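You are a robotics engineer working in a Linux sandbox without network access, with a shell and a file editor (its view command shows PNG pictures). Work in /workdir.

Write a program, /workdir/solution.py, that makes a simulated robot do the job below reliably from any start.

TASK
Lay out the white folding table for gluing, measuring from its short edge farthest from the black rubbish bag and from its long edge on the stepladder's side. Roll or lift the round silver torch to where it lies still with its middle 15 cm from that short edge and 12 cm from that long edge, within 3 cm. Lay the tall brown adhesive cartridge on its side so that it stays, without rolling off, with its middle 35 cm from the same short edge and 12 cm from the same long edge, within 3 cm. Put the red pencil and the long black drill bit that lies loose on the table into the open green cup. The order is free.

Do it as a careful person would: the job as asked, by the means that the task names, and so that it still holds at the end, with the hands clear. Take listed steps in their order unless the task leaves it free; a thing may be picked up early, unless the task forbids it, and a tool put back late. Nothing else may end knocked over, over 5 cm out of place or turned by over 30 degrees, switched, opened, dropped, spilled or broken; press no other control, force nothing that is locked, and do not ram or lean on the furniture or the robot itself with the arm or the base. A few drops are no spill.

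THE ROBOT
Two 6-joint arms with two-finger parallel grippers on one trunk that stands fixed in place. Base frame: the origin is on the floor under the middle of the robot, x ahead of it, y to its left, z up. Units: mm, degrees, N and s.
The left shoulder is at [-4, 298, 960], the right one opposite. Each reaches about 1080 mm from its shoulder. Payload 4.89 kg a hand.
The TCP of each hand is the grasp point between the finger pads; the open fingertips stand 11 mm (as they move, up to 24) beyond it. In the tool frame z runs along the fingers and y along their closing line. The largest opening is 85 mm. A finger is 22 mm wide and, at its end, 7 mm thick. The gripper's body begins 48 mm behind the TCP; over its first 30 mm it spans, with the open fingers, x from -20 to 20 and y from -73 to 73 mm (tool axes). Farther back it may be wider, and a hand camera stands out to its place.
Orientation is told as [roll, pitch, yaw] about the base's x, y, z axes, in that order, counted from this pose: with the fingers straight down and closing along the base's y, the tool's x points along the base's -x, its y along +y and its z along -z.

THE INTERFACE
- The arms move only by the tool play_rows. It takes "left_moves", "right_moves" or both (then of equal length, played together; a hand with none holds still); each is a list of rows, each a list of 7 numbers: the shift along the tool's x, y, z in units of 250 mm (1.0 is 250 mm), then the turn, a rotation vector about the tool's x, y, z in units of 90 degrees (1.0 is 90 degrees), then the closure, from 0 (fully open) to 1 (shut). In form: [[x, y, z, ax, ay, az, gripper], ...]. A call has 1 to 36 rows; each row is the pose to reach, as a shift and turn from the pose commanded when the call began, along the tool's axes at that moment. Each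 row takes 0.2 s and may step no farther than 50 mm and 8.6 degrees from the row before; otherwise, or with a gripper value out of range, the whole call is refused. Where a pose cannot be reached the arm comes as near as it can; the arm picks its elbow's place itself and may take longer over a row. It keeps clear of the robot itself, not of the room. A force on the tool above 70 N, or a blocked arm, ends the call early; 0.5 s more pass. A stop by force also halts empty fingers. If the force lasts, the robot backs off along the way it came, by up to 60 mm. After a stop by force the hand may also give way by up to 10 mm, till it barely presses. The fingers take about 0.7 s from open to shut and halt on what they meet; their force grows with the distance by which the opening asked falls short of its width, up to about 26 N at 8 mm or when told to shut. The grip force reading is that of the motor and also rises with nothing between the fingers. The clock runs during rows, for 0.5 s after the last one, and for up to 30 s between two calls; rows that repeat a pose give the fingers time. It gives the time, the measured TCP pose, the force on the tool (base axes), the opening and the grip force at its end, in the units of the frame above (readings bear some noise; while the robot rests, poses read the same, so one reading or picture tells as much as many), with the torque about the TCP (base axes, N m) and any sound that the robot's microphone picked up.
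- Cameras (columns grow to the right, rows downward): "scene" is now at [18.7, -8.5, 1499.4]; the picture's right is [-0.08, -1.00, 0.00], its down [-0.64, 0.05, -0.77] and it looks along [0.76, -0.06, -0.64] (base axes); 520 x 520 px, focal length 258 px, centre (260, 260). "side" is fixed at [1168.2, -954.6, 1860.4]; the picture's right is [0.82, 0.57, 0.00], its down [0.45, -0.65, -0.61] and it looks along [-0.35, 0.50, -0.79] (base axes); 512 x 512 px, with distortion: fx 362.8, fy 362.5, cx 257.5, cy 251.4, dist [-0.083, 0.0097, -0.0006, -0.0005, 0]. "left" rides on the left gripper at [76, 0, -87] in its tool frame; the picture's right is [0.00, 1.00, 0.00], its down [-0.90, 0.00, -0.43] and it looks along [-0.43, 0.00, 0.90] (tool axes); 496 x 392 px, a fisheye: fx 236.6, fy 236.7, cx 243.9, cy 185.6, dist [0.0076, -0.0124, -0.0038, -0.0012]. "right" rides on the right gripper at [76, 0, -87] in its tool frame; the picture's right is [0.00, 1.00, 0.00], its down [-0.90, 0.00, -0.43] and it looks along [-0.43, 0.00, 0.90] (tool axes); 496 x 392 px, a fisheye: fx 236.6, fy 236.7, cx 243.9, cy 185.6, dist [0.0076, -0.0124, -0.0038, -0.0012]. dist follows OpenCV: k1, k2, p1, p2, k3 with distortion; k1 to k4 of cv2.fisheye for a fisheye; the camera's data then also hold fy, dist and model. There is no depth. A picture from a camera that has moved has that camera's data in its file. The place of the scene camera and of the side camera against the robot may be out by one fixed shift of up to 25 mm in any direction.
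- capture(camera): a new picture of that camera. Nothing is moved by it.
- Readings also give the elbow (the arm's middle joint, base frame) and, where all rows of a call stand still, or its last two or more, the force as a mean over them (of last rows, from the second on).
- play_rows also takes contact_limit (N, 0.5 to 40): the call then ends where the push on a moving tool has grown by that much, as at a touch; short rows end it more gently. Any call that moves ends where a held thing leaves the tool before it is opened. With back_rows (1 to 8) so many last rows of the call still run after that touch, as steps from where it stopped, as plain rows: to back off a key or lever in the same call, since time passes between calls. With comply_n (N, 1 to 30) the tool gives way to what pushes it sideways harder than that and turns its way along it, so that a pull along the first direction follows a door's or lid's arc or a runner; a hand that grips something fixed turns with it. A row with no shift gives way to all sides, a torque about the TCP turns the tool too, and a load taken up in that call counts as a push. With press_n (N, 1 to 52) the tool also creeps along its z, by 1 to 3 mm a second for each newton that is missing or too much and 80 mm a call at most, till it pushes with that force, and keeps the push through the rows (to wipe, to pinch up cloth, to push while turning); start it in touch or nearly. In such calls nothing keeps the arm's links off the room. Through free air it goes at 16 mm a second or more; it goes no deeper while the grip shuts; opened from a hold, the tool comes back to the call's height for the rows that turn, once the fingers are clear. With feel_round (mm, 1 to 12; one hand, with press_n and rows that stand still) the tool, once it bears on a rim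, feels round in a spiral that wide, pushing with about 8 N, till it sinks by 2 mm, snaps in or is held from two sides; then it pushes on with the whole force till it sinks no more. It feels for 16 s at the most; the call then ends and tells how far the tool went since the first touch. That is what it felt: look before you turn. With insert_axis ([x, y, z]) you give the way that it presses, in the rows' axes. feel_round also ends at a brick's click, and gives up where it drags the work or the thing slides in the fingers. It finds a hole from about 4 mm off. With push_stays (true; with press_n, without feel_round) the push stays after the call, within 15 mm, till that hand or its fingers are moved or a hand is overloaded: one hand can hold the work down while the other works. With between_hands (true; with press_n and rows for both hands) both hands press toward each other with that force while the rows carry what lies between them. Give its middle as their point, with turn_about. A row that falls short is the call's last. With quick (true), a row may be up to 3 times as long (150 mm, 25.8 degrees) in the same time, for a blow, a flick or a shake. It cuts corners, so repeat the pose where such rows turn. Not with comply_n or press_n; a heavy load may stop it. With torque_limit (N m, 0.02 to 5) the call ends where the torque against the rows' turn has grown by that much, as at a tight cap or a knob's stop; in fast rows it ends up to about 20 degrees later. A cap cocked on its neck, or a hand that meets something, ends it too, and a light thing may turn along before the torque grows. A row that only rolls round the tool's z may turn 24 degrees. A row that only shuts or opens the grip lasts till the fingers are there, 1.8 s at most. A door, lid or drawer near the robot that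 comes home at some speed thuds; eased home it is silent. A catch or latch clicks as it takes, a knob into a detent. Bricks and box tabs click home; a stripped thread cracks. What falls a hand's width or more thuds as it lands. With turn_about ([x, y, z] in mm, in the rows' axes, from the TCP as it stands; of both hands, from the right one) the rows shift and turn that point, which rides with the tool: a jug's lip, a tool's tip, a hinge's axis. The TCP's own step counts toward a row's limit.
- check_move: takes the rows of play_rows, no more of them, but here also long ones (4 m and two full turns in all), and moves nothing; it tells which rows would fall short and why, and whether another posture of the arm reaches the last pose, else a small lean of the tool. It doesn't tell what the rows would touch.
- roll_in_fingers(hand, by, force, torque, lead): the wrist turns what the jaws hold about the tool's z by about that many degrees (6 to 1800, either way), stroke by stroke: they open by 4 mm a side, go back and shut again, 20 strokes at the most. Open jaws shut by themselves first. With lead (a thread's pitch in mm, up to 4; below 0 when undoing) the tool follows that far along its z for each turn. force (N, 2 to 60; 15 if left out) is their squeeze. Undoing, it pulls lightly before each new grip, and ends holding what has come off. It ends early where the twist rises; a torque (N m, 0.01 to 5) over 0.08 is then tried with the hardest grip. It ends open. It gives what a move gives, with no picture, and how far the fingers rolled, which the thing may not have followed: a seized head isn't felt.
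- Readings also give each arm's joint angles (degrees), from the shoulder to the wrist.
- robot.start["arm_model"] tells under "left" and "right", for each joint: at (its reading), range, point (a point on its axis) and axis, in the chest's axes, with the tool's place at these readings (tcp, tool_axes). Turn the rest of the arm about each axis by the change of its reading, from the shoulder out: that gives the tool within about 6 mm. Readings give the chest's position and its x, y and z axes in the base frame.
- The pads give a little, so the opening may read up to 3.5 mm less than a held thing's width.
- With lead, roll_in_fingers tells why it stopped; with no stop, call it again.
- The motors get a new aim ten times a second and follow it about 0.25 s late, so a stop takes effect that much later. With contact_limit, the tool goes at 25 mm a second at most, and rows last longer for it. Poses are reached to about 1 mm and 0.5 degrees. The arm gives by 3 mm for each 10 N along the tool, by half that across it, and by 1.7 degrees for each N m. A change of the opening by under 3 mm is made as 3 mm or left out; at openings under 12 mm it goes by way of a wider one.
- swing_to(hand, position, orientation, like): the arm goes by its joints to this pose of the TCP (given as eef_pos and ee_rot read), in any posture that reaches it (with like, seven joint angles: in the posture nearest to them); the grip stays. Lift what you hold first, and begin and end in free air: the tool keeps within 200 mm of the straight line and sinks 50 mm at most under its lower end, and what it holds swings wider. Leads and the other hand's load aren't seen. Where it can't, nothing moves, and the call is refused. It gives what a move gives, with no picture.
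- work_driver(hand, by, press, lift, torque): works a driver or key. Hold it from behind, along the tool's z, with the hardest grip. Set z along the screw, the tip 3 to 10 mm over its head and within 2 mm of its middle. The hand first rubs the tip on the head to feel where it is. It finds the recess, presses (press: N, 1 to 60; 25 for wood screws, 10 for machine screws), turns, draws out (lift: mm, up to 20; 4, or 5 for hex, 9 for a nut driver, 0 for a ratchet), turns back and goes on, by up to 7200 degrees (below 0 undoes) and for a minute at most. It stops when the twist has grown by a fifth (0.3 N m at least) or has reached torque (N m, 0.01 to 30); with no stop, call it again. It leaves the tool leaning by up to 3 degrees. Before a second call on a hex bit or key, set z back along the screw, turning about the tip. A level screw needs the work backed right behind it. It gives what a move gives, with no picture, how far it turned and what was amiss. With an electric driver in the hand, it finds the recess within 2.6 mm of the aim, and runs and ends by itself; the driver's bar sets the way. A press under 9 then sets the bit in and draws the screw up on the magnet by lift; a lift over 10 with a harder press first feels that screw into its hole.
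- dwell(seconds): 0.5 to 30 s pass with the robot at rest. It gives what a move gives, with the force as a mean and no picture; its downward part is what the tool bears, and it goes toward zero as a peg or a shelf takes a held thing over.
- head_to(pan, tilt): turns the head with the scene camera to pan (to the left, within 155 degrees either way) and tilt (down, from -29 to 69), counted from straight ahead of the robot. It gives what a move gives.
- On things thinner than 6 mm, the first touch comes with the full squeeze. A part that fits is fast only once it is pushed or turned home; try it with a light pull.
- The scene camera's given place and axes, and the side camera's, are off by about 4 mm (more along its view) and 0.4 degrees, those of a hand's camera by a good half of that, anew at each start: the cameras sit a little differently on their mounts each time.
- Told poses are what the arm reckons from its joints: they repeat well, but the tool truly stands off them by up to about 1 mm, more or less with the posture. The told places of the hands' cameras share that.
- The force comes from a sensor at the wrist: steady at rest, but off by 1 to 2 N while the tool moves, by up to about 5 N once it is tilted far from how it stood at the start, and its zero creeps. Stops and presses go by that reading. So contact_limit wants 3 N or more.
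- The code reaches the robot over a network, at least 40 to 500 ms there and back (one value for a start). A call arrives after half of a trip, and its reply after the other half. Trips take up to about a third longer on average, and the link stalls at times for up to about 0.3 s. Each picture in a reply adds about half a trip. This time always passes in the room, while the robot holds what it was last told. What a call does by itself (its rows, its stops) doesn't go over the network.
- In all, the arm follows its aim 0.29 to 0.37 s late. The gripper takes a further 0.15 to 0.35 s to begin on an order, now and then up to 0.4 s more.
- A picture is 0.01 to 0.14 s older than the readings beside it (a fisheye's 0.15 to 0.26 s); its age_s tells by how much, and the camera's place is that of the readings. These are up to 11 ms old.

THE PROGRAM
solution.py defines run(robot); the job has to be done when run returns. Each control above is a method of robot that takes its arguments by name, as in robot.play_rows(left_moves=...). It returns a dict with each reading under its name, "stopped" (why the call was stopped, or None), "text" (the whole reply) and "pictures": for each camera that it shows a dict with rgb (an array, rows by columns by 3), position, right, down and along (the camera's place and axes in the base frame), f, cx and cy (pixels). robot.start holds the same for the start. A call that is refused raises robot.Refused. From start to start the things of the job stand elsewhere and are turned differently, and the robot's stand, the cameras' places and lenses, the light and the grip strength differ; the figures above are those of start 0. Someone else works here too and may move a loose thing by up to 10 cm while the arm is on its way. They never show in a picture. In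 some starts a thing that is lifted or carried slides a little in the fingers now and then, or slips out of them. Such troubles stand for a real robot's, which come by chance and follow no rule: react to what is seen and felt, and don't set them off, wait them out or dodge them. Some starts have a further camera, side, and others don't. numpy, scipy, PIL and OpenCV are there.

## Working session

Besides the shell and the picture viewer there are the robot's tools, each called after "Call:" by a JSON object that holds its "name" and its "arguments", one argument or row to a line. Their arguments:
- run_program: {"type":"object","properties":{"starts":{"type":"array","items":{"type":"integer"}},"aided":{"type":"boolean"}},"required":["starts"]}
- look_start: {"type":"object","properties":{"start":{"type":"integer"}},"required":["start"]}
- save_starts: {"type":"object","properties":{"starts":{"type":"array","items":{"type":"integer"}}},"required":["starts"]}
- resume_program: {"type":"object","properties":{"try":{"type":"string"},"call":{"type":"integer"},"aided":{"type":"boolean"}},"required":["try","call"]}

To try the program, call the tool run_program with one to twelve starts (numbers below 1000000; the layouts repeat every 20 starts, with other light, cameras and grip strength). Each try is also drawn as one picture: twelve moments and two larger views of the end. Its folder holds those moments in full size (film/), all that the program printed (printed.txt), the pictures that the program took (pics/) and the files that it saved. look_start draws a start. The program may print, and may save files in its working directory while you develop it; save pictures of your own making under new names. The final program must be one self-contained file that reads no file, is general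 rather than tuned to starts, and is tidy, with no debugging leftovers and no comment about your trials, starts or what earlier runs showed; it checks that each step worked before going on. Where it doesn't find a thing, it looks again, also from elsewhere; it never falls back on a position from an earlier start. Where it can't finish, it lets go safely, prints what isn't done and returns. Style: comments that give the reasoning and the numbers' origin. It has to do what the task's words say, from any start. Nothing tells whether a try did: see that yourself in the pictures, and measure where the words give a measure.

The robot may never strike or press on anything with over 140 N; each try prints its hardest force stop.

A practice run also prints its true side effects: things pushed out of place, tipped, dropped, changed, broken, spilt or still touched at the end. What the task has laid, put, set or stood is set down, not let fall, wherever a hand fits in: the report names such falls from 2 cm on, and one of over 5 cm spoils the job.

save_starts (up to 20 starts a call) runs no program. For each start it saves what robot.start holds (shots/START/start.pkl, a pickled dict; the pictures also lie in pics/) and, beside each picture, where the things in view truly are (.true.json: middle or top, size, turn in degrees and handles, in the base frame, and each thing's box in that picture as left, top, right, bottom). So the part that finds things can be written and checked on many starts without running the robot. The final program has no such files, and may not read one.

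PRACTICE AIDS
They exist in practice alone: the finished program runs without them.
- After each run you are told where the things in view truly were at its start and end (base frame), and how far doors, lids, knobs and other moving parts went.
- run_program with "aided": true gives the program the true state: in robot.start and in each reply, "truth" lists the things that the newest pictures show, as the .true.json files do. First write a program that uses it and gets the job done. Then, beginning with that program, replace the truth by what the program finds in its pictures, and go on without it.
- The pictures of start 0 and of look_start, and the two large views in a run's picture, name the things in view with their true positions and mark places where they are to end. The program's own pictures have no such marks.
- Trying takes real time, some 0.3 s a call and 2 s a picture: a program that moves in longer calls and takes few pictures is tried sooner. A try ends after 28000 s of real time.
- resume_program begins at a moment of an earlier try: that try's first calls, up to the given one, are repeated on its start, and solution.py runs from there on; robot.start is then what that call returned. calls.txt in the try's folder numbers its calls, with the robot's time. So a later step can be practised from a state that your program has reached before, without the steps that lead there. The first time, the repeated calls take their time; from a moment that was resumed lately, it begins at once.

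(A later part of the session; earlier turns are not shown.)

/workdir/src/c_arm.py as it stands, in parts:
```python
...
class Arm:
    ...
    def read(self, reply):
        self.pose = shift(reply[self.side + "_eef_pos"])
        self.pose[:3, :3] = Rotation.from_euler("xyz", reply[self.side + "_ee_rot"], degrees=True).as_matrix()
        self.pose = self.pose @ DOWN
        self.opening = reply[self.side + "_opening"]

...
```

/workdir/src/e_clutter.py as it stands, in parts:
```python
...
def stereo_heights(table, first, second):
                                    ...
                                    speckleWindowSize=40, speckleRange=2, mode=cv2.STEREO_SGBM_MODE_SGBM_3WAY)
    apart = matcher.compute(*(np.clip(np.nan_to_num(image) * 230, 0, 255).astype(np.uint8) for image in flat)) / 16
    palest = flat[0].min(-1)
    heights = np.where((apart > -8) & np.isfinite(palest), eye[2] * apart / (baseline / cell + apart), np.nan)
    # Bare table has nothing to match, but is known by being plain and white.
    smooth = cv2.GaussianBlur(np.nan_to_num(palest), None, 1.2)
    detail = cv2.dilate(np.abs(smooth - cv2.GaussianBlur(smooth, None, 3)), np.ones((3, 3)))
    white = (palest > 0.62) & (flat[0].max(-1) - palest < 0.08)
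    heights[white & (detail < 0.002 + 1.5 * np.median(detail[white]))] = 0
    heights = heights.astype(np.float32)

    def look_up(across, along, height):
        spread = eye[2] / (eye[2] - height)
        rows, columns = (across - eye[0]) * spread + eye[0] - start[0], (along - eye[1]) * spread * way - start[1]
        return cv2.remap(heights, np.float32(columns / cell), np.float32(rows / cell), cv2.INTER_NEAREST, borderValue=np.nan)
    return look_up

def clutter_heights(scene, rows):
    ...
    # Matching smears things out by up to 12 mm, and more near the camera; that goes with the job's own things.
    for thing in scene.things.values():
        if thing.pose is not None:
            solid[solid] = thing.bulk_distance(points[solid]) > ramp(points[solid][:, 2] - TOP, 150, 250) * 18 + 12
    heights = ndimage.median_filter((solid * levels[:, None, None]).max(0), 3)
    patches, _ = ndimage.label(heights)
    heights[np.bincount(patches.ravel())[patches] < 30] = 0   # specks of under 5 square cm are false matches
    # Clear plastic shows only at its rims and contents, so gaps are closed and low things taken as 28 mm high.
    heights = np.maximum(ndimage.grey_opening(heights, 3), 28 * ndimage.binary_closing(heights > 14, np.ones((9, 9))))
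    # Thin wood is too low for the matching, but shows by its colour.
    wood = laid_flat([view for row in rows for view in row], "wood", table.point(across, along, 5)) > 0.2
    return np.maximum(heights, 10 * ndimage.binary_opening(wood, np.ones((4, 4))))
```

```bash
cd /workdir; cat src/f_job.py src/z_aided.py; cat vb.py data.py st4.py mh.py
```

```text
# ---------------------------------------------------------------------------------- the job

class NoRoom(Setback):
    """No clear way was found; nothing is held and nothing has changed on the table."""


class Job:
    def __init__(self, robot):
        self.robot = robot
        self.arms = [Arm(robot, "left"), Arm(robot, "right")]
        self.scene = Scene()
        self.torch, self.cartridge, self.pencil, self.bit, self.cup = self.scene.things.values()
        self.in_cup = []
        self.cup_home = None

    # ---- moving

    def rest_pose(self, arm):
        """Before the arm's own shoulder, short of the table and above all that stands on it."""
        return upright(430, arm.points[0, 1] * 1.15, TOP + 350, 0) @ DOWN

    def travel(self, arm, goal, opening):
        """Brings an empty hand to a pose, once the other hand is out of the way."""
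        for other in self.arms:
            if other is not arm and gap(other.pose, self.rest_pose(other))[0] > 20:
                self.fly(other, self.rest_pose(other), 85)
        self.fly(arm, goal, opening)

    def fly(self, arm, goal, opening):
        route = find_route(self.scene, arm, arm.pose, goal, max(opening, arm.asked))
        if route is None:
            raise NoRoom(f"no clear way for the {arm.side} hand")
        arm.asked = opening
        if arm.play(route) or gap(arm.pose, goal)[0] > 5:
            raise Setback(f"the {arm.side} hand did not get to where it was sent")

    def holds(self, arm, thing):
        return abs(arm.opening - thing.thickness) < 2 + thing.thickness / 8

    def pick_up(self, thing, make_plan):
        """Goes to the thing, looks at it once more from just before it, and closes the fingers on it."""
        for _ in range(4):
            plan = make_plan()
            if plan is None:
                raise NoRoom(f"no clear way to handle the {thing.name}")
            arm, planned = plan.arm, thing.pose
            self.travel(arm, shift(plan.back) @ plan.tool, openings(thing)[0])
            self.glance(arm, thing)
            moved, turned = gap(planned, thing.pose)
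            if moved < 12 and turned < 8:
                break
        else:
            raise Setback(f"the {thing.name} is never where it was last seen")
        tool = thing.pose @ np.linalg.inv(planned) @ plan.tool
        arm.line(shift(plan.back * 0.8) @ tool, 15)
        if arm.line(tool, 15, contact_limit=5) and gap(arm.pose, tool)[0] > 3:
            arm.line(shift(plan.back) @ tool, 20)
            raise Setback(f"the fingers met something on the way to the {thing.name}")
        arm.grip(0)
        if not self.holds(arm, thing):
            arm.grip(openings(thing)[0])
            arm.line(shift(plan.back) @ tool, 20)
            raise Setback(f"the fingers did not close on the {thing.name}")
        return plan

    def handle(self, thing, make_plan):
        """Picks a thing up, carries it and sets it down."""
        plan = self.pick_up(thing, make_plan)
        arm, without = plan.arm, (thing, *self.in_cup) if thing is self.cup else (thing,)
        goal = plan.put @ plan.grip
        route = find_route(self.scene, arm, arm.pose, shift(Z * plan.drop) @ goal, thing.thickness,
                           cargo_of(thing, plan.grip), without, lift=min(plan.drop, 20))
        if route is None:
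            arm.grip(openings(thing)[0])
            arm.line(shift(plan.back) @ arm.pose, 20)
            raise NoRoom(f"no clear way to carry the {thing.name}")
        stopped = arm.play(route)
        if not self.holds(arm, thing):
            thing.pose = None
            raise Setback(f"the {thing.name} slipped out of the fingers")
        if stopped:
            raise Setback(f"the {thing.name} could not be carried on")
        if thing in (self.pencil, self.bit):
            planned = self.cup.pose
            self.glance(arm, self.cup)
            goal = self.cup.pose @ np.linalg.inv(planned) @ goal
            arm.line(shift(Z * plan.drop) @ goal, 15)
        arm.line(shift(Z * 8) @ goal, 15, contact_limit=5)
        arm.line(shift(Z * (0 if thing in (self.pencil, self.bit) else -4)) @ goal, 2, contact_limit=3)
        if thing is self.cup:
            self.place_cup(arm.pose @ np.linalg.inv(plan.grip))
        else:
            thing.pose = arm.pose @ np.linalg.inv(plan.grip)
        arm.grip(openings(thing)[1])
        arm.line(shift(Z * max(plan.drop, 70)) @ goal, 15)
        self.inspect(thing)

    # ---- the steps

    def plan(self, thing, ways, without=()):
        return plan_handling(self.scene, self.arms, thing, ways, without, self.in_cup if thing is self.cup else ())

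    def put_in_cup(self, stick, patient):
        def make_plan(without=()):
            return self.plan(stick, stick_ways(self.scene, stick), without)

        # The bit vanishes in the cup while the pencil stands out, so the bit should go first.
        if patient and (stick is self.pencil and self.bit not in self.in_cup or cost_of(make_plan()) > CROWDED):
            raise NoRoom(f"the {stick.name} can wait")
        self.clear_cup_away(stick, make_plan)
        self.handle(stick, make_plan)
        self.in_cup.append(stick)

    def lay_torch(self, patient):
        self.handle(self.torch, lambda: self.plan(self.torch, torch_ways(self.scene)))

    def cartridge_puts(self):
        """Poses for the cartridge that leave the cup a place near its own, with the cost of both."""
        loose = (self.cup, self.cartridge, *self.in_cup)
        poses, costs = cheapest(*usable(self.scene, self.cartridge, *goal_poses(self.scene, self.cartridge), loose, 0.0), 1500)
        balls = carry_balls(poses, self.cartridge.balls)
        best = np.full(len(poses), np.inf)
        for end, end_cost in zip(*cup_end_poses(self.scene, self.cup_home, loose)):
            local = (balls[..., :3] - end[:3, 3]) @ end[:3, :3]
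            clear = (self.cup.outside(local) - balls[..., 3]).min(-1)
            best = np.minimum(best, end_cost + crowding(clear, -4.0))
        return poses[np.isfinite(best)], (costs + best)[np.isfinite(best)]

    def lay_cartridge(self, patient):
        def make_plan(without=()):
            poses, costs = self.cartridge_puts()
            if not without:
                balls = carry_balls(shift(Z * np.array([[[0]], [[40]]])) @ poses, self.cartridge.balls)
                clear = (self.cup.distance(balls[..., :3]) - balls[..., 3]).min((0, 2))
                costs = np.where(costs < costs.min(initial=np.inf) + 40, costs + crowding(clear, 6.0) / 2, np.inf)
            return self.plan(self.cartridge, cartridge_ways(self.scene, (poses, costs)), without)

        self.clear_cup_away(self.cartridge, make_plan)
        self.handle(self.cartridge, make_plan)

    def place_cup(self, pose):
        """Notes the cup at a new place, with what is in it."""
        for stick in self.in_cup:
            if stick.pose is not None:
                stick.pose = pose @ np.linalg.inv(self.cup.pose) @ stick.pose
        self.cup.pose = pose

    def clear_cup_away(self, thing, make_plan):
        """Moves the cup aside if that makes enough room for the work on a thing to be worth the extra move."""
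        best, best_cost = None, cost_of(make_plan()) - CROWDED
        free = make_plan((self.cup, *self.in_cup)) if best_cost > 0 else None
        if cost_of(free) >= best_cost:
            return
        poses, costs = self.cup_parking(thing, free)
        here = self.cup.pose
        for _ in range(6):
            if costs.min(initial=np.inf) / 2 + free.cost >= best_cost:
                break
            pose, cost = poses[np.argmin(costs)], costs.min()
            costs = np.where(np.linalg.norm(poses[:, :3, 3] - pose[:3, 3], axis=1) < 25, np.inf, costs)
            cost = cost_of(self.plan(self.cup, cup_ways(self.scene, (pose[None], np.array([cost]))))) / 2
            if cost + free.cost < best_cost:
                self.place_cup(pose)
                cost += cost_of(make_plan())
                self.place_cup(here)
                if cost < best_cost:
                    best, best_cost = pose, cost
        if best is not None:
            self.move_cup(lambda: usable(self.scene, self.cup, best[None], np.zeros(1), self.in_cup))

    def cup_parking(self, thing, plan):
        """Places for the cup that leave room to set the cartridge down, or to pick a stick up."""
        tool = plan.put @ plan.grip if thing is self.cartridge else plan.tool
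        tools = shift(Z * np.array([[0], [30], [60]])) @ tool
        swept = np.concatenate([carry_balls(tools, hand_balls(openings(thing)[0])),
                                carry_balls(tools, cargo_of(thing, plan.grip))], 1).reshape(-1, 4)
        poses, distance, angle, footing = cup_poses(self.scene, self.cup_home, 160, (-15, 0, 15), 8.0)
        clear = np.array([(self.cup.distance(swept[:, :3], pose) - swept[:, 3]).min() for pose in poses])
        # Within its allowed shift it need not be brought back afterwards.
        costs = crowding(clear, 6.0) + distance / 5 + angle / 3 + footing + 40 * (distance > CUP_SHIFT)
        return usable(self.scene, self.cup, poses, costs, self.in_cup, 4.0)

    def move_cup(self, make_puts):
        self.handle(self.cup, lambda: self.plan(self.cup, cup_ways(self.scene, make_puts())))

    def return_cup(self, patient):
        self.move_cup(lambda: cup_end_poses(self.scene, self.cup_home, (self.cup, *self.in_cup)))

    def miss(self, rod):
        if rod.pose is None or rod.standing:
            return np.inf
        return np.linalg.norm(self.scene.table.measure(rod.pose[:3, 3])[:2] - GOALS[rod.name])

    def open_steps(self):
        steps = []
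        if self.miss(self.torch) > GOAL_CHECK:
            steps.append(("laying the torch", self.lay_torch))
        for stick in (self.bit, self.pencil):
            if stick not in self.in_cup:
                steps.append((f"putting the {stick.name} into the cup", partial(self.put_in_cup, stick)))
        if self.miss(self.cartridge) > GOAL_CHECK:
            steps.append(("laying the cartridge", self.lay_cartridge))
        moved, turned = gap(self.cup.pose, self.cup_home)
        if not steps and (moved > CUP_SHIFT + 4 or turned > CUP_TURN + 4):
            steps.append(("putting the cup back", self.return_cup))
        return steps

    def work(self):
        self.survey()
        self.cup_home = self.cup.pose
        for _ in range(14):
            steps = self.open_steps()
            if not steps:
                break
            for patient, (name, step) in itertools.product((True, False), steps):
                try:
                    print(name)
                    step(patient)
                    break
                except NoRoom as trouble:
                    print(trouble)
                except Setback as trouble:
                    print(trouble)
                    self.recover()
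                    break
            else:
                break
        for arm in self.arms:
            self.fly(arm, self.rest_pose(arm), 85)
        print("not done:", [name for name, _ in self.open_steps()])


def run(robot):
    Job(robot).work()


# ---- development only
import pickle, time
LOG=[]; TRUTH={}; NAMES={'torch':'torch','adhesive cartridge':'cartridge','carpenter pencil':'pencil','twist drill bit':'bit','green parts cup':'cup'}
class Spy:
    def __init__(s,r): s.r=r; s.start=r.start; s.Refused=r.Refused; s.n=0; s.seen={}; s.note(r.start,'start'); s.last=r.start
    def note(s,r,what):
        for t in r.get('truth',[]):
            n=t['name']
            if n in NAMES or n in('water bottle','impact driver','plinth clip pack','folding table'):
                c=t.get('centre',t.get('top'))
                if n=='folding table' and 'top' not in t: continue
                TRUTH[n]=t
                if n!='folding table' and n in s.seen and np.linalg.norm(np.subtract(c,s.seen[n]))>4: print('      moved',n,s.seen[n],'->',c,t['yaw'],t.get('tilt'))
                if n not in s.seen or np.linalg.norm(np.subtract(c,s.seen[n]))>4: s.seen[n]=c
    def __getattr__(s,name):
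        def f(**kw):
            r=getattr(s.r,name)(**kw); s.n+=1
            if name=='play_rows':
                h='left' if 'left_moves' in kw else 'right'; s.last=r
                extra=[l[:110] for l in r['text'].split('\n') if not l.startswith(('left_','right_','chest','head','clock','left joints','right joints'))]
                print(f"   #{s.n} {r['clock']} {h} {len(kw[h+'_moves'])}r",r[h+'_eef_pos'],r[h+'_ee_rot'],'F',r[h+'_wrist_force'],'o',r[h+'_opening'],kw.get('contact_limit',''),extra or '')
            if name=='capture':
                print(f"   #{s.n} capture {kw['camera']} pic {len(LOG)}")
                LOG.append(dict(camera=kw['camera'],picture=r['pictures'][kw['camera']],truth=r.get('truth'),opening=s.last.get(kw['camera']+'_opening'),tag=TAG[0],call=s.n))
            s.note(r,name)
            if name=='play_rows' and HELD[0]:
                t=[t for t in r.get('truth',[]) if NAMES.get(t['name'])==HELD[0]]
                if t:
                    R=Rotation.from_euler('xyz',r[h+'_ee_rot'],degrees=True).as_matrix()@DOWN[:3,:3]
                    rel=(np.array(t[0]['centre'])-r[h+'_eef_pos'])@R
                    if HELD[1] is None: HELD[1]=HELD[2]
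                    if np.linalg.norm(rel-HELD[1])>3.5 and kw[h+'_moves'][-1][6]>.99: print('  SLID',HELD[0],'#%d'%s.n,HELD[1].round(),'->',rel.round(),'open',r[h+'_opening'],'tilt',t[0]['tilt']); HELD[1]=rel
                if kw[h+'_moves'][-1][6]<.99: HELD[0]=None
            return r
        return f
TAG=['']; HELD=[None,None,None]
def true_pose(t,thing,old=None):
    c=np.array(t['centre'],float)
    if thing.name=='cup':
        y=t['yaw']
        if old is not None: y=yaw_of(old)+wrap(y-yaw_of(old),90)
        return upright(c[0],c[1],TOP,y)
    if thing.name=='cartridge':
        if t['tilt']<20: return shift([c[0],c[1],TOP+142.5])@turn(Y,-90)
        return upright(c[0],c[1],TOP+thing.rest,t['yaw']-90)
    if t['foot_top_z'][1]>TOP+60 and thing.name in('pencil','bit'):
        return shift(c)@turn(Z,t['yaw'])@turn(Y,t['tilt']*(-1 if old is not None and old[2,0]>0 else 1)) if thing.name=='pencil' else None
    return upright(c[0],c[1],TOP+thing.rest,t['yaw'])
def true_clutter(scene,tx,ty):
    u,v=np.meshgrid(np.arange(-60,661,4.),np.arange(-60,1287,4.),indexing='ij'); P=scene.table.point(u,v)[...,:2]-(tx,ty)
    H=np.zeros(u.shape)
    for c,sz,yaw,h in [((-54,302),(210,42),1,26),((-24,350),(210,42),3,26),((-34,325),(210,42),9,52),((-184,-35),(200,34),6,9),((-179,-75),(200,34),9,9),((-139,-190),(190,70),22,32),((-164,-350),(112,76),10,70),((-150,-348),(170,62),10,222),((136,485),(150,100),12,140),((180,110),(150,190),5,65),((130,-190),(320,260),0,90),((200,-420),(200,120),20,260)]:
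        a=np.radians(yaw); d=P-c; H=np.where((np.abs(d@[np.cos(a),np.sin(a)])<sz[0]/2)&(np.abs(d@[-np.sin(a),np.cos(a)])<sz[1]/2),np.maximum(H,h),H)
    r=np.linalg.norm(P-(-14,-15),axis=-1); H=np.where(r<36,190,H); H=np.where(r<18,246,H)
    return H
class Aided(Job):
    def truth(s):
        for n,k in NAMES.items():
            if n in TRUTH: t=s.scene.things[k]; t.pose=true_pose(TRUTH[n],t,t.pose)
    def snap(s,arm,tag): TAG[0]=tag; s.robot.capture(camera=arm.side)
    def survey(s):
        for a in s.arms:
            a.line(upright(480,300 if a.side=='left' else -450,1230,0)@turn(Y,-15)@DOWN,35)
        for a in s.arms: s.snap(a,'ready')
        s.snap(type('A',(),{'side':'scene'}),'ready')
        t=TRUTH.get('folding table'); 
        if t: tx,ty=t['top'][:2]
        else: b=TRUTH['impact driver']['centre']; tx,ty=b[0]+164,b[1]+350
        s.scene.table=T=Table(np.array([tx-300,ty+613]),X,-Y); s.scene.set_clutter(true_clutter(s.scene,tx,ty)); s.truth()
        cam=np.array([76,0,-87.])
        for a,vs in zip(s.arms,((80,200,320,440,560),(1120,1000,880,760,640))):
            for row,(u,pitch,yaw) in enumerate(((-40,-10,0),(90,-18,0))):
                for v in (vs if row==0 else vs[::-1]):
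                    R=turn(Z,yaw)@turn(Y,pitch)@DOWN; p=shift(T.point(u,v,400)-R[:3,:3]@cam)@R
                    if a.solve(p[None])[1][0]: s.travel(a,p,85); s.snap(a,f'row{row}')
        s.truth()
    def glance(s,arm,thing): s.snap(arm,'glance '+thing.name); s.truth()
    def inspect(s,thing):
        s.truth()
        c=(s.cup if thing.name in('pencil','bit') else thing).pose[:3,3]
        R=turn(Y,-12)@DOWN; p=shift([c[0]-45,c[1],TOP+280]-R[:3,:3]@[76,0,-87.])@R
        for a in sorted(s.arms,key=lambda a:gap(a.pose,p)[0]):
            if a.solve(p[None])[1][0]:
                try: s.travel(a,p,85); s.snap(a,'inspect '+thing.name); break
                except NoRoom as e: print(e)
        s.truth()
    def recover(s):
        for a in s.arms: a.line(shift(Z*60)@a.pose,20); s.fly(a,s.rest_pose(a),85)
        s.snap(type('A',(),{'side':'scene'}),'recover'); s.truth()
_ph=plan_handling
def plan_handling(scene,arms,thing,ways,without=(),riders=()):
    t=time.process_time(); p=_ph(scene,arms,thing,ways,without,riders)
    if p is None: print('  plan',thing.name,None)
    else: print('  plan',thing.name,p.arm.side,'cost %.0f'%p.cost,'grip',p.grip[:3,3].round(),p.grip[:3,2].round(2),'cam',p.grip[2,0].round(2),'toolz',p.tool[:3,2].round(2),'put',scene.table.measure(p.put[:3,3]).round(),p.put[:3,0].round(2),'toolz',(p.put@p.grip)[:3,2].round(2),'%.1fs'%(time.process_time()-t))
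    return p
def run(robot):
    import sys
    so=sys.stdout; sys.stdout=open('log.txt','w')
    try: Aided(Spy(robot)).work()
    finally:
        sys.stdout.close(); sys.stdout=so; pickle.dump(LOG,open('log.pkl','wb')); print(open('log.txt').read().strip().split('\n')[-1][:150])
_pu=Job.pick_up
def _pick(s,thing,mp):
    p=_pu(s,thing,mp); print('  HANDLE',thing.name)
    c=[t['centre'] for n,t in TRUTH.items() if NAMES.get(n)==thing.name]
    if c: HELD[:]=[thing.name,None,(np.array(c[0])-p.arm.pose[:3,3])@p.arm.pose[:3,:3]]
    return p
Job.pick_up=_pick
import numpy as np,cv2,sys,time
G={}
exec(''.join(open(f'/workdir/src/{f}.py').read() for f in ('a_head','b_things','c_arm','d_view','d_find','e_clutter','e_plan')),G); globals().update(G)
from data import *
import geo
NAMES={'torch':'torch','adhesive cartridge':'cartridge','carpenter pencil':'pencil','twist drill bit':'bit','green parts cup':'cup'}
CAMAX=np.array([[0,1,0],[-.9,0,-.43],[-.43,0,.9]]); CAMAX=unit(CAMAX)
def mkview(l):
    p=l['picture']; A=np.array([p['right'],p['down'],p['along']]); T=np.eye(4); T[:3,:3]=A.T@CAMAX; T[:3,3]=p['position']-T[:3,:3]@CAMERA
    return View(p,T,l['opening'])
def true_pose(t,name):
    c=np.array(t['centre'],float)
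    if name=='cup': return upright(c[0],c[1],TOP,t['yaw'])
    if name=='cartridge':
        if t['tilt']<20: return shift([c[0],c[1],TOP+142.5])@turn(Y,-90)
        return upright(c[0],c[1],c[2],t['yaw']-90)
    return upright(c[0],c[1],c[2],t['yaw'])
def truths(L,upto):
    T={}
    for l in L[:upto+1]:
        for t in l['truth'] or []:
            if t['name'] in NAMES: T[NAMES[t['name']]]=t
    return T
def true_table(n):
    tx,ty=geo.table(n%20); return Table(np.array([tx-300,ty+613]),X,-Y)
import pickle,glob,re,numpy as np
RUNS={}
for r in ['005_start0','005_start1','007_start2','005_start3']+['007_start%d'%i for i in range(4,11)]+['008_start%d'%i for i in (11,12,14,15,16,17,18,19)]+['009_start39','009_start59']:
    RUNS[int(r.split('start')[1])]='runs/'+r
def load(n): return pickle.load(open(RUNS[n]+'/log.pkl','rb'))
for r in glob.glob('runs/012_start*'): RUNS[int(r.split('start')[1])+(100 if r.endswith('39') else 0)]=r
from vb import *
from st2 import fit_table,col
from st3 import truth_lines
import itertools,pickle
def build(n):
    L=load(n); sc=Scene(); sc.table=fit_table(L); T=truths(L,len(L))
    for k,t in T.items(): sc.things[k].pose=true_pose(t,k)
    rows=[[mkview(l) for l in g] for k,g in itertools.groupby([l for l in L if l['tag'].startswith('row')],lambda l:(l['tag'],l['camera']))]
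    rows=[r for r in rows if abs(r[0].eye[2]-TOP-400)<20]
    return sc,rows
if __name__=='__main__':
  for n in map(int,sys.argv[1:]):
    sc,rows=build(n); t=time.time(); H=clutter_heights(sc,rows); print(n,time.time()-t)
    pickle.dump((sc.table.corner,sc.table.axes,H),open(f'/tmp/H{n}.pkl','wb'))
    im=cv2.resize(col(H.astype(np.float32)),None,fx=4,fy=4,interpolation=cv2.INTER_NEAREST)[2:,2:].copy()
    cv2.imwrite(f'/tmp/h{n}.png',truth_lines(im,sc.table,n)[40:580,40:1300])
import cv2,numpy as np,sys
I=[cv2.resize(cv2.imread(f'/tmp/h{n}.png')[:420,100:1140],None,fx=.8,fy=.8,interpolation=cv2.INTER_AREA) for n in sys.argv[1:]]
cv2.imwrite('v/a.png',np.vstack([np.hstack(I[i:i+2]) for i in range(0,len(I)-1,2)]))
```

View /workdir/start0/pics/000_side.png

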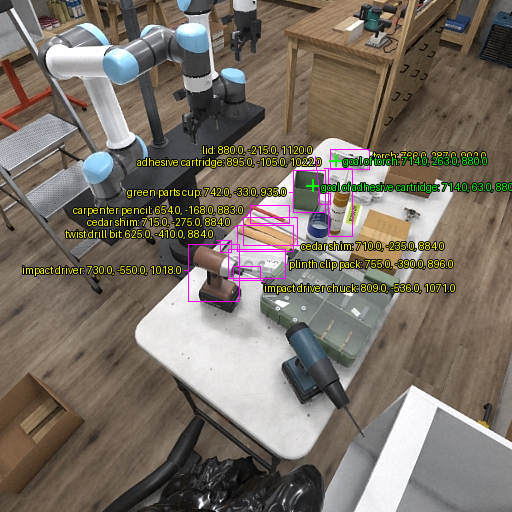

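View /workdir/start0/pics/000_scene.png

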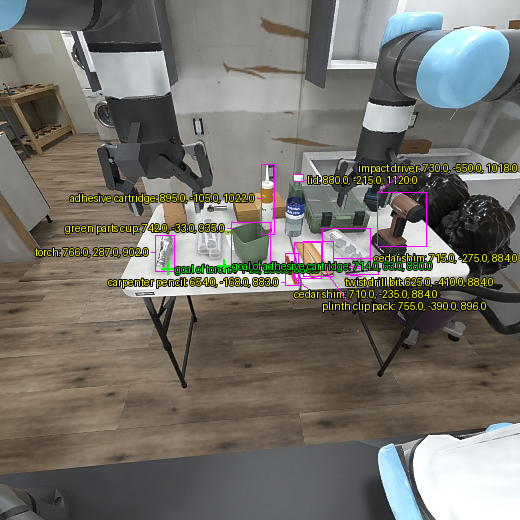

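```bash
cd /workdir; cat solution.py | tail -60; cat st2.py | head -40; cat vt3.py; cat fake.py fs.sh; cat ml.py; cat geo.py; ls runs
```

```text
def cup_ways(scene, puts):
    """The cup is wider than the hand, so one wall is pinched, at its middle and 20 mm deep."""
    cup = scene.things["cup"]
    wall, tilt, flip = grid((0, 90, 180, 270), (-25, 0, 25), (0, 180))
    slope = np.degrees(np.arctan2(cup.rim - cup.foot, cup.height))
    rim = shift((0, cup.rim - cup.thickness / 2, cup.height)) @ turn(X, -slope)
    grips = turn(Z, wall) @ rim @ turn(Y, tilt) @ turn(Z, flip) @ DOWN @ shift(Z * (20 - fingertip(0)))
    return [Way((grips, np.abs(tilt) / 4), (cup.pose[None], np.zeros(1)), cheapest(*puts, 40), 6)]


def stick_ways(scene, stick):
    """A stick is taken near one end with the fingers aslant, so that it can be stood in the cup.

    There it leans away from the hand, with its lower end 3 mm above the floor.
    """
    cup = scene.things["cup"]
    ways = []
    for down in (1, -1):   # which end goes down
        top, bottom = (stick.parts[0][0], stick.ends[1]) if down > 0 else (stick.parts[0][1], stick.ends[0])
        # The fingers need 85 mm of it below them to stay about level with the rim.
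        places = top + down * np.arange(16, abs(top - bottom) - 85, 14)
        grips = rod_grips(stick, places, down * np.array((0, 15, 30, 42, 52)),
                          lambda place, tilt: np.abs(np.abs(tilt) - 42) / 5 + np.abs(place - places[0]) / 8)
        heading, lean, aside, roll = grid(np.arange(0, 360, 15), (16, 26), (-18, 0, 18), (0,))
        foot = np.stack([abs(top - bottom) / 2 * np.sin(np.radians(lean)), aside, np.full(len(lean), cup.floor + 6)], -1)
        poses = (cup.pose @ turn(Z, heading) @ shift(foot) @ turn(Y, 90 - lean) @ turn(X, roll)
                 @ turn(Z, 90 - 90 * down) @ shift(-bottom * X))
        clear = np.min([scene.clearance(carry_balls(shift(Z * up) @ poses, stick.balls), (stick,))
                        for up in range(0, 120, 12)], 0)
        costs = crowding(clear, 4.0) + (26 - lean) / 2
        good = np.isfinite(costs)
        ways.append(Way(grips, rolled(stick.pose, (0,), 0), (poses[good], costs[good]), cup.height + 12))
    return ways



import pickle
def view_pose(eye, pitch):
    attitude = turn(Y, -pitch) @ DOWN
    return shift(eye - attitude[:3, :3] @ CAMERA) @ attitude
def run(robot):
    arms=[Arm(robot,'left'),Arm(robot,'right')]; LOG=[]
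    def snap(a,tag):
        r=robot.capture(camera=a.side); LOG.append(dict(camera=a.side,picture=r['pictures'][a.side],truth=r.get('truth'),opening=a.opening,tag=tag)); return View(r['pictures'][a.side],a.pose,a.opening)
    rest=lambda a: view_pose(np.array([360,a.points[0,1]*1.2,TOP+420]),15)
    for a in arms: a.line(rest(a),35)
    R=[snap(a,'ready') for a in arms]
    c=candidates(table_marks,upright(0,0,TOP,np.arange(-20,21,2)),0,floor_grid([(300,-1200),(1500,1200)],8),R,1)[0]
    p=refine(table_marks,c,R)
    T=Table(apply(p,np.array([[-300+15,610,0.]]))[0],p[:3,0],-p[:3,1])
    miss=[]
    for a,vs in zip(arms,(np.arange(20,681,60),np.arange(1200,539,-60))):
        for row,(u,h,pitch) in enumerate(((-40,400,10),(90,400,15),(230,450,12))):
            for v in (vs if row%2==0 else vs[::-1]):
                g=view_pose(T.point(u,v,h),pitch); ang,ok=a.solve(g[None])
                if ok[0]: a.line(g,35); snap(a,f'row{row}')
                else: miss.append((a.side[0],row,int(v),ang[0].round().tolist()))
        a.line(rest(a),35)
    print(len(LOG),miss[:3],len(miss))
    pickle.dump(LOG,open('log.pkl','wb'))
from vb import *
import os,pickle
def fit_table(L):
    R=[mkview(L[i]) for i in (0,1)]; V0=[mkview(l) for l in L if l['tag']=='row0']
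    c=candidates(table_marks,upright(0,0,TOP,np.arange(-20,21,2)),0,floor_grid([(300,-1200),(1500,1200)],8),R,1)[0]
    p=refine(table_marks,refine(table_marks,c,R),V0); p=refine(partial(table_marks,ends=(1,)),p,V0)
    return Table(apply(p,np.array([[-300,610,0.]]))[0],p[:3,0],-p[:3,1])
CELL=1.5
def pair(tb,a,b):
    ea,eb=tb.measure(a.eye),tb.measure(b.eye); sg_=np.sign(eb[1]-ea[1]); B=abs(eb[1]-ea[1]); H=ea[2]
    u,v=np.meshgrid(np.arange(-60,900,CELL),ea[1]+sg_*np.arange(-640,500,CELL),indexing='ij'); P=tb.point(u,v)
    A,Bm=[w.sample(w.rgb,P) for w in (a,b)]
    q=lambda im:np.clip(np.nan_to_num(im)*230,0,255).astype(np.uint8)
    nd=96; bs=5
    sg=cv2.StereoSGBM_create(-8,nd,bs,P1=300,P2=2400,uniquenessRatio=8,disp12MaxDiff=1,speckleWindowSize=40,speckleRange=2,preFilterCap=31,mode=cv2.STEREO_SGBM_MODE_SGBM_3WAY)
    d=sg.compute(q(A),q(Bm)).astype(np.float32)/16; ok=(d>-8)&np.isfinite(A[...,0]); d*=CELL
    h=np.where(ok,H*d/(B+d),np.nan)
    return dict(A=A.astype(np.float16),h=h.astype(np.float16),eye=ea,sign=sg_)
def col(h):
    c=cv2.applyColorMap((np.sqrt(np.clip(np.nan_to_num(h),0,260)/260)*255).astype(np.uint8),cv2.COLORMAP_TURBO); c[np.isnan(h)]=0; return c
def pairs(n):
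    L=load(n); tb=fit_table(L); V=[(l,mkview(l)) for l in L if l['tag'].startswith('row')]; out=[]
    for (l1,a),(l2,b) in zip(V,V[1:]):
        if (l1['tag'],l1['camera'])==(l2['tag'],l2['camera']) and np.linalg.norm(a.eye-b.eye)<70: out.append(pair(tb,a,b))
    return tb,out
if __name__=='__main__':
    n=int(sys.argv[1]); t=time.time(); tb,out=pairs(n); print(time.time()-t,len(out),[tuple(o['eye'][:2].round()) for o in out][::4])
    rows=[np.hstack([np.clip(np.nan_to_num(o['A'][:380,100:,::-1].astype(np.float32))*230,0,255).astype(np.uint8),col(o['h'][:380,100:].astype(np.float32))]) for o in (out[4],out[11],out[-14])]
    cv2.imwrite('v/a.png',np.vstack(rows))
# single-view tests on glance / inspect pictures, and the survey
from vb import *
np.set_printoptions(precision=1,suppress=True)
LY=lambda z,p=360,st=6: upright(0,0,TOP+z,np.arange(0,p,st))
LOOK={'pencil':(pencil_marks,LY(3.5,180,5),5),'bit':(bit_marks,LY(4,180,4),4),'torch':(torch_marks,LY(19),28),
 'cup':(cup_marks,LY(0,90,8),110),'cartridge':(cartridge_marks,(shift(Z*(TOP+142.5))@turn(Y,-90))[None],176),'lying':(cartridge_marks,LY(23.5),40)}
def err(name,p,T):
    d=(p[:3,3]-T[:3,3]); a=wrap(yaw_of(p)-yaw_of(T),{'cup':90,'bit':180,'cartridge':180}.get(name,360)) if not(name=='cartridge' and T[2,0]>.9) else 0
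    return np.r_[d[:2],a]
def test(name,V,Tp,tb):
    m,att,h=LOOK['lying' if name=='cartridge' and Tp[2,0]<.9 else name]
    cs=candidates(m,att,h,floor_grid([tb.point(-40,1266),tb.point(640,-40)],3),V,4)
    if name=='cartridge' and Tp[2,0]>.9: cs+=candidates(m,att,17,floor_grid([tb.point(-40,1266),tb.point(640,-40)],3),V,2)
    if name in('pencil','torch'): cs+=[c@turn(Z,180) for c in cs[:2]]
    ps=np.array([refine(m,c,V) for c in cs]); a,s=agreement(m,ps,V); q=np.sort(a,0)[-3:].mean(0); k=np.argmax(q)
    wrong=np.linalg.norm(ps[:,:2,3]-Tp[:2,3],axis=1)>25
    Tp=Tp.copy(); Tp[2,3]=att[0][2,3]; r=[refine(m,t,V) for t in (Tp,Tp@turn(Z,180))[:1+(name=='cartridge' and Tp[2,0]<.9)]]; a2,s2=agreement(m,np.array(r),V); j=np.argmax(a2.sum(0))
    return 'L%.2f,%.2f,%.0f '%(a2[:,j].sum()/s2[:,j].sum(),s2[:,j].max(),np.linalg.norm(r[j][:2,3]-Tp[:2,3]))+'%3.0f %3.0f %4.0f q%.2f/%.2f s%.2f'%(*err(name,ps[k],Tp),q[k],q[wrong].max() if wrong.any() else 0,s[:,k].max())
if __name__=='__main__':
  for n in map(int,sys.argv[1:]):
    L=load(n); tb=true_table(n); idx=[i for i,l in enumerate(L) if l['tag'].startswith('row')]
    if idx: print('survey torch',n,test('torch',[mkview(L[i]) for i in idx],true_pose(truths(L,idx[-1])['torch'],'torch'),tb))
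    for i,l in enumerate(L):
        w=l['tag'].split()
        if w[0] in('glance','inspect') and not(w[0]=='inspect' and w[1] in('bit','pencil')):
            T=truths(L,i)
            if w[1] in T: print(w[0],w[1],n,i,test(w[1],[mkview(l)],true_pose(T[w[1]],w[1]),tb),flush=True)
# kinematic stand-in for the robot, to exercise the planner offline
import sys,pickle,json,glob,numpy as np,time
import solution as S
from geo import truth,table
from scipy.spatial.transform import Rotation as Rot
class Fake:
    class Refused(Exception): pass
    def __init__(s,n):
        s.start=pickle.load(open(f'shots/{n}/start.pkl','rb')); s.st=dict(s.start); s.arms={h:S.Arm(s,h) for h in('left','right')}
        t=truth(n); tx,ty=table(n); t['folding table']={'name':'folding table','top':[tx,ty,880],'yaw':0}
        s.start['truth']=list(t.values()); s.t=0
    def play_rows(s,left_moves=None,right_moves=None,**kw):
        h='left' if left_moves else 'right'; rows=np.array(left_moves or right_moves); a=s.arms[h]
        assert len(rows)<=36
        P=S.shift(rows[:,:3]*250); P[:,:3,:3]=Rot.from_rotvec(rows[:,3:6]*90,degrees=True).as_matrix(); P=a.pose@P
        for p,q in zip([a.pose,*P],P): d,an=S.gap(p,q); assert d<=50 and an<=8.6,(d,an)
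        a.pose=P[-1]; s.t+=.2*len(rows)+.7
        s.st[h+'_eef_pos']=a.pose[:3,3].round(1).tolist(); s.st[h+'_ee_rot']=Rot.from_matrix((a.pose@S.DOWN)[:3,:3]).as_euler('xyz',degrees=True).round(1).tolist(); s.st[h+'_opening']=85*(1-rows[-1,6]); s.st['clock']=round(s.t)
        return dict(s.st,text='')
class J(S.Aided):
    def snap(s,*a): pass
    def holds(s,*a): return True
    def truth(s):
        if s.torch.pose is None: S.Aided.truth(s)
    def inspect(s,thing):
        if thing.name=='bit': thing.pose=None
        elif thing.name=='pencil':
            p=thing.pose; d=p[:3,0]*np.sign(p[2,0]); h=S.unit(d*[1,1,0]); c=s.cup.pose[:3,3]+(p[:3,3]-s.cup.pose[:3,3])@np.cross(S.Z,h)*np.cross(S.Z,h)+S.Z*62
            thing.pose=S.shift(c)@S.turn(S.Z,np.degrees(np.arctan2(h[1],h[0])))@S.turn(S.Y,-50)
        else: thing.pose=S.upright(*thing.pose[:2,3],S.TOP+getattr(thing,'rest',0),S.yaw_of(thing.pose))
        if thing.name!='bit': S.Aided.inspect(s,thing)
for n in map(int,sys.argv[1:]):
    print('=====',n); t=time.time(); S.TRUTH.clear(); r=Fake(n); J(S.Spy(r)).work(); print('cpu %.0f sim %.0f'%(time.time()-t,r.t))
#!/bin/sh
# offline summary of all layouts
cd /workdir
(python fake.py 0 1 2 3 4 5 6 7 8 9 2>&1| grep -v "^   #" > /tmp/f0.txt) & python fake.py 10 11 12 13 14 15 16 17 18 19 2>&1| grep -v "^   #" > /tmp/f1.txt; wait
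cat /tmp/f0.txt /tmp/f1.txt | awk '/^=====/{printf "\n%s: ",$2} /^  plan/{ if($3=="None") printf "%s:- ",substr($2,1,3); else printf "%s:%s%s ",substr($2,1,3),substr($3,1,1),$5} /^(laying|putting)/{printf "| "} /^not done|^cpu|Error/{printf "%s ",$0} /^  HANDLE/{printf "[%s] ",substr($2,1,3)}'
import sys,pickle,cv2,numpy as np
# montage from log.pkl: ml.py run out ncols scale idx...
run,out,n,sc=sys.argv[1],sys.argv[2],int(sys.argv[3]),float(sys.argv[4])
L=pickle.load(open(run+'/log.pkl','rb')); ims=[]
for i in map(int,sys.argv[5:]):
    im=L[i]['picture']['rgb'][...,::-1].copy()
    if im.shape[0]!=392: im=cv2.resize(im,(496,496))[60:452]
    im=cv2.resize(im,None,fx=sc,fy=sc,interpolation=cv2.INTER_CUBIC if sc>1 else cv2.INTER_AREA)
    cv2.putText(im,f"{i} {L[i]['tag']}",(5,im.shape[0]-8),0,0.55,(0,255,255),2); ims.append(im)
while len(ims)%n: ims.append(ims[0]*0)
cv2.imwrite(out,np.vstack([np.hstack(ims[i:i+n]) for i in range(0,len(ims),n)]))
import numpy as np, cv2, pickle, json, glob
def project(p, P):
    P=np.asarray(P,float); d=P-np.asarray(p['position'])
    x=d@np.asarray(p['right']); y=d@np.asarray(p['down']); z=d@np.asarray(p['along'])
    m=p.get('model'); fy=p.get('fy',p['f'])
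    if m=='fisheye':
        r=np.hypot(x,y); t=np.arctan2(r,z); k=p['dist']; t2=t*t
        s=t*(1+t2*(k[0]+t2*(k[1]+t2*(k[2]+t2*k[3]))))/np.maximum(r,1e-9)
        u,v=x*s,y*s
        u=np.where(t>1.25,1e3,u)
    else:
        z=np.maximum(z,1e-6);u,v=x/z,y/z
        if m=='radial':
            k1,k2,p1,p2,k3=p['dist']; r2=u*u+v*v; g=1+r2*(k1+r2*(k2+r2*k3))
            u,v=u*g+2*p1*u*v+p2*(r2+2*u*u), v*g+p1*(r2+2*v*v)+2*p2*u*v
    return np.stack([u*p['f']+p['cx'],v*fy+p['cy']],-1)
def ortho(p,x0,x1,y0,y1,z,res):
    xs=np.arange(x1,x0,-res); ys=np.arange(y1,y0,-res)
    X,Y=np.meshgrid(xs,ys,indexing='ij')
    uv=project(p,np.stack([X,Y,np.full_like(X,z,dtype=float)],-1)).astype(np.float32)
    return cv2.remap(p['rgb'],uv[...,0],uv[...,1],cv2.INTER_CUBIC)
def truth(s):
    th={}
    for f in glob.glob(f'shots/{s}/pics/*.true.json'):
        for t in json.load(open(f))['things']: th[t['name']]=t
    return th
TAB={2:(844,-100),3:(844,-200),13:(894,-150),14:(844,-150),16:(894,-150)}
def table(s):
    t=truth(s)
    return tuple(t['folding table']['top'][:2]) if 'folding table' in t else TAB[s%20]
002_start4
003_start0
004_start0
005_start0
005_start1
005_start2
005_start3
006_start2
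007_start10
007_start2
007_start4
007_start5
007_start6
007_start7
007_start8
007_start9
008_start11
008_start12
008_start13
008_start14
008_start15
008_start16
008_start17
008_start18
008_start19
009_start19
009_start39
009_start59
010_start19
011_start19
012_start20
012_start24
012_start29
012_start33
012_start34
012_start39
```

```bash
cd /workdir; python - <<'E'
s=open('src/e_clutter.py').read()
s=s.replace("heights[white & (detail < 0.002 + 1.5 * np.median(detail[white]))] = 0","heights[white & (detail < 0.007)] = 0")
s=s.replace("28 * ndimage.binary_closing(heights > 14, np.ones((9, 9)))","28 * ndimage.binary_closing(heights > 0, np.ones((9, 9)))")
open('src/e_clutter.py','w').write(s)
E
(python st4.py 20 24 29 &  python st4.py 33 34 139; wait); python mh.py 20 24 29 33 34 139; grep -h "SLID\|left the tool" runs/*/log.txt | cut -c1-170 | head -40; grep -l "SLID" runs/*/log.txt
```

```text
20 19.448431730270386
24 21.02899742126465
29 20.898141145706177
33 20.568557262420654
34 21.637442111968994
139 20.791412591934204
  SLID bit #64 [23.  0. 52.] -> [20. -0. 54.] open 7.6 tilt 68
   #65 122.0 right 36r [589.1, -465.1, 1153.7] [13.3, 40.2, -71.2] F [-0.4, 0.4, 0.8] o 0.0  ['heard: thud', 'stopped in row 18 (right hand): the held thing left the tool
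  SLID bit #65 [18.  0. 57.] -> [-156.  -52.  215.] open 0.0 tilt 90
   #89 210.9 right 27r [589.8, -313.1, 982.5] [-4.7, -18.0, -81.4] F [0.1, 0.6, 0.1] o 0.0  ['stopped in row 8 (right hand): the held thing left the tool; the commanded p
  SLID bit #89 [-29.   0.  44.] -> [-45.  -6. 119.] open 0.0 tilt 90
  SLID pencil #101 [26. -1. 67.] -> [21. -0. 72.] open 14.1 tilt 78
   #11 32.8 right 2r [568.3, -534.9, 947.0] [0.0, 51.9, -104.2] F [0.7, 0.1, 0.6] o 0.0  ['stopped in row 2 (right hand): the held thing left the tool; the commanded pose
   #63 126.7 right 2r [571.0, -535.6, 993.1] [0.5, 52.0, -102.5] F [-0.1, 0.7, 0.5] o 0.0  ['stopped in row 2 (right hand): the held thing left the tool; the commanded po
   #133 273.7 left 2r [743.4, 333.1, 959.7] [0.2, 0.0, 0.3] F [0.1, 0.0, 0.2] o 0.0  ['stopped in row 1 (left hand): the held thing left the tool; the commanded pose is n
runs/008_start18/log.txt
runs/008_start19/log.txt
```

View /workdir/v/a.png

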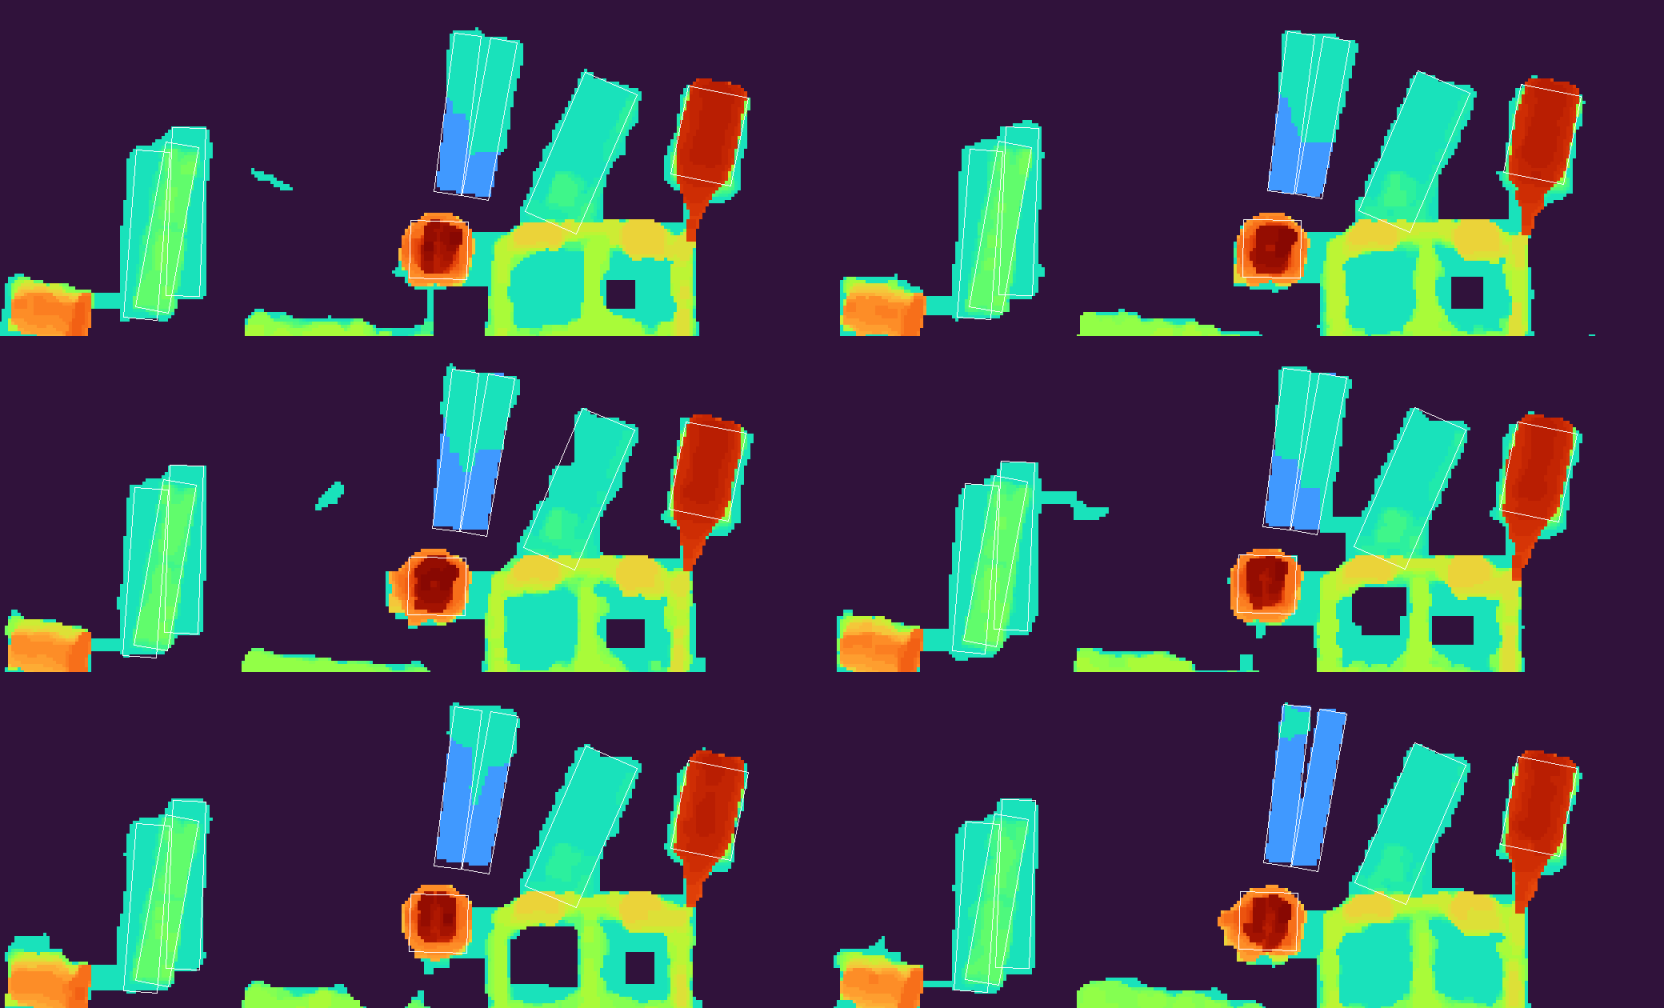

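```bash
cd /workdir; grep -c "" runs/0{09,10,11}*/log.txt; grep -n "moved\|HANDLE\|left the tool\|SLID\|not done\|no clear" runs/008_start19/log.txt | cut -c1-150 | head -50; echo; grep -n "moved\|HANDLE\|left the tool\|SLID\|not done\|no clear" runs/008_start18/log.txt | cut -c1-150 | head -30
```

```text
runs/009_start19/log.txt:54
runs/009_start39/log.txt:197
runs/009_start59/log.txt:207
runs/010_start19/log.txt:289
runs/011_start19/log.txt:227
54:  HANDLE torch
56:      moved torch [762.0, 333.0, 902.0] -> [663.0, 313.0, 921.0] 0.0 0
58:      moved torch [663.0, 313.0, 921.0] -> [664.0, 313.0, 910.0] 0.0 0
60:      moved torch [664.0, 313.0, 910.0] -> [663.0, 313.0, 902.0] 0.0 0
75:  HANDLE bit
76:   #65 122.0 right 36r [589.1, -465.1, 1153.7] [13.3, 40.2, -71.2] F [-0.4, 0.4, 0.8] o 0.0  ['heard: thud', 'stopped in row 18 (right hand): the h
77:      moved twist drill bit [582.0, -480.0, 884.0] -> [580.0, -443.0, 884.0] 90.0 90
78:  SLID bit #65 [18.  0. 57.] -> [-156.  -52.  215.] open 0.0 tilt 90
99:  HANDLE cartridge
101:      moved adhesive cartridge [813.0, -71.0, 1022.0] -> [653.0, 104.0, 942.0] 60.0 90
103:      moved adhesive cartridge [653.0, 104.0, 942.0] -> [652.0, 104.0, 912.0] 59.0 91
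105:      moved adhesive cartridge [652.0, 104.0, 912.0] -> [652.0, 104.0, 904.0] 60.0 90
107:      moved adhesive cartridge [652.0, 104.0, 904.0] -> [649.0, 100.0, 903.0] 60.0 90
126:  HANDLE bit
127:   #89 210.9 right 27r [589.8, -313.1, 982.5] [-4.7, -18.0, -81.4] F [0.1, 0.6, 0.1] o 0.0  ['stopped in row 8 (right hand): the held thing left t
128:      moved twist drill bit [580.0, -443.0, 884.0] -> [586.0, -394.0, 884.0] 92.0 90
129:  SLID bit #89 [-29.   0.  44.] -> [-45.  -6. 119.] open 0.0 tilt 90
157:no clear way to handle the bit
167:  HANDLE pencil
169:      moved carpenter pencil [634.0, -111.0, 883.0] -> [642.0, -3.0, 1094.0] -57.0 78
170:  SLID pencil #101 [26. -1. 67.] -> [21. -0. 72.] open 14.1 tilt 78
174:      moved carpenter pencil [642.0, -3.0, 1094.0] -> [641.0, -3.0, 981.0] -56.0 79
176:      moved carpenter pencil [641.0, -3.0, 981.0] -> [642.0, -4.0, 973.0] -56.0 78
178:      moved carpenter pencil [642.0, -4.0, 973.0] -> [630.0, 14.0, 946.0] -55.0 56
201:no clear way to handle the bit
204:not done: ['putting the bit into the cup']

50:  HANDLE torch
52:      moved torch [800.0, 291.0, 902.0] -> [714.0, 264.0, 922.0] 0.0 0
54:      moved torch [714.0, 264.0, 922.0] -> [714.0, 263.0, 909.0] -1.0 0
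56:      moved torch [714.0, 263.0, 909.0] -> [714.0, 263.0, 902.0] 0.0 0
71:  HANDLE bit
73:      moved twist drill bit [625.0, -410.0, 884.0] -> [644.0, -45.0, 1066.0] -134.0 68
77:      moved twist drill bit [644.0, -45.0, 1066.0] -> [643.0, -44.0, 953.0] -135.0 68
78:  SLID bit #64 [23.  0. 52.] -> [20. -0. 54.] open 7.6 tilt 68
81:      moved twist drill bit [643.0, -44.0, 953.0] -> [641.0, -47.0, 900.0] -134.0 0
97:  HANDLE cartridge
99:      moved adhesive cartridge [916.0, -91.0, 1022.0] -> [725.0, 64.0, 963.0] 42.0 90
101:      moved adhesive cartridge [725.0, 64.0, 963.0] -> [702.0, 54.0, 944.0] 55.0 90
103:      moved adhesive cartridge [702.0, 54.0, 944.0] -> [704.0, 55.0, 911.0] 55.0 90
105:      moved adhesive cartridge [704.0, 55.0, 911.0] -> [702.0, 54.0, 904.0] 55.0 90
124:  HANDLE pencil
126:      moved carpenter pencil [738.0, -164.0, 883.0] -> [648.0, -58.0, 1097.0] 118.0 61
128:      moved carpenter pencil [648.0, -58.0, 1097.0] -> [643.0, -49.0, 1092.0] 136.0 64
132:      moved carpenter pencil [643.0, -49.0, 1092.0] -> [643.0, -49.0, 977.0] 136.0 64
134:      moved carpenter pencil [643.0, -49.0, 977.0] -> [644.0, -49.0, 969.0] 136.0 64
136:      moved carpenter pencil [644.0, -49.0, 969.0] -> [643.0, -57.0, 938.0] 143.0 50
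142:not done: []
```

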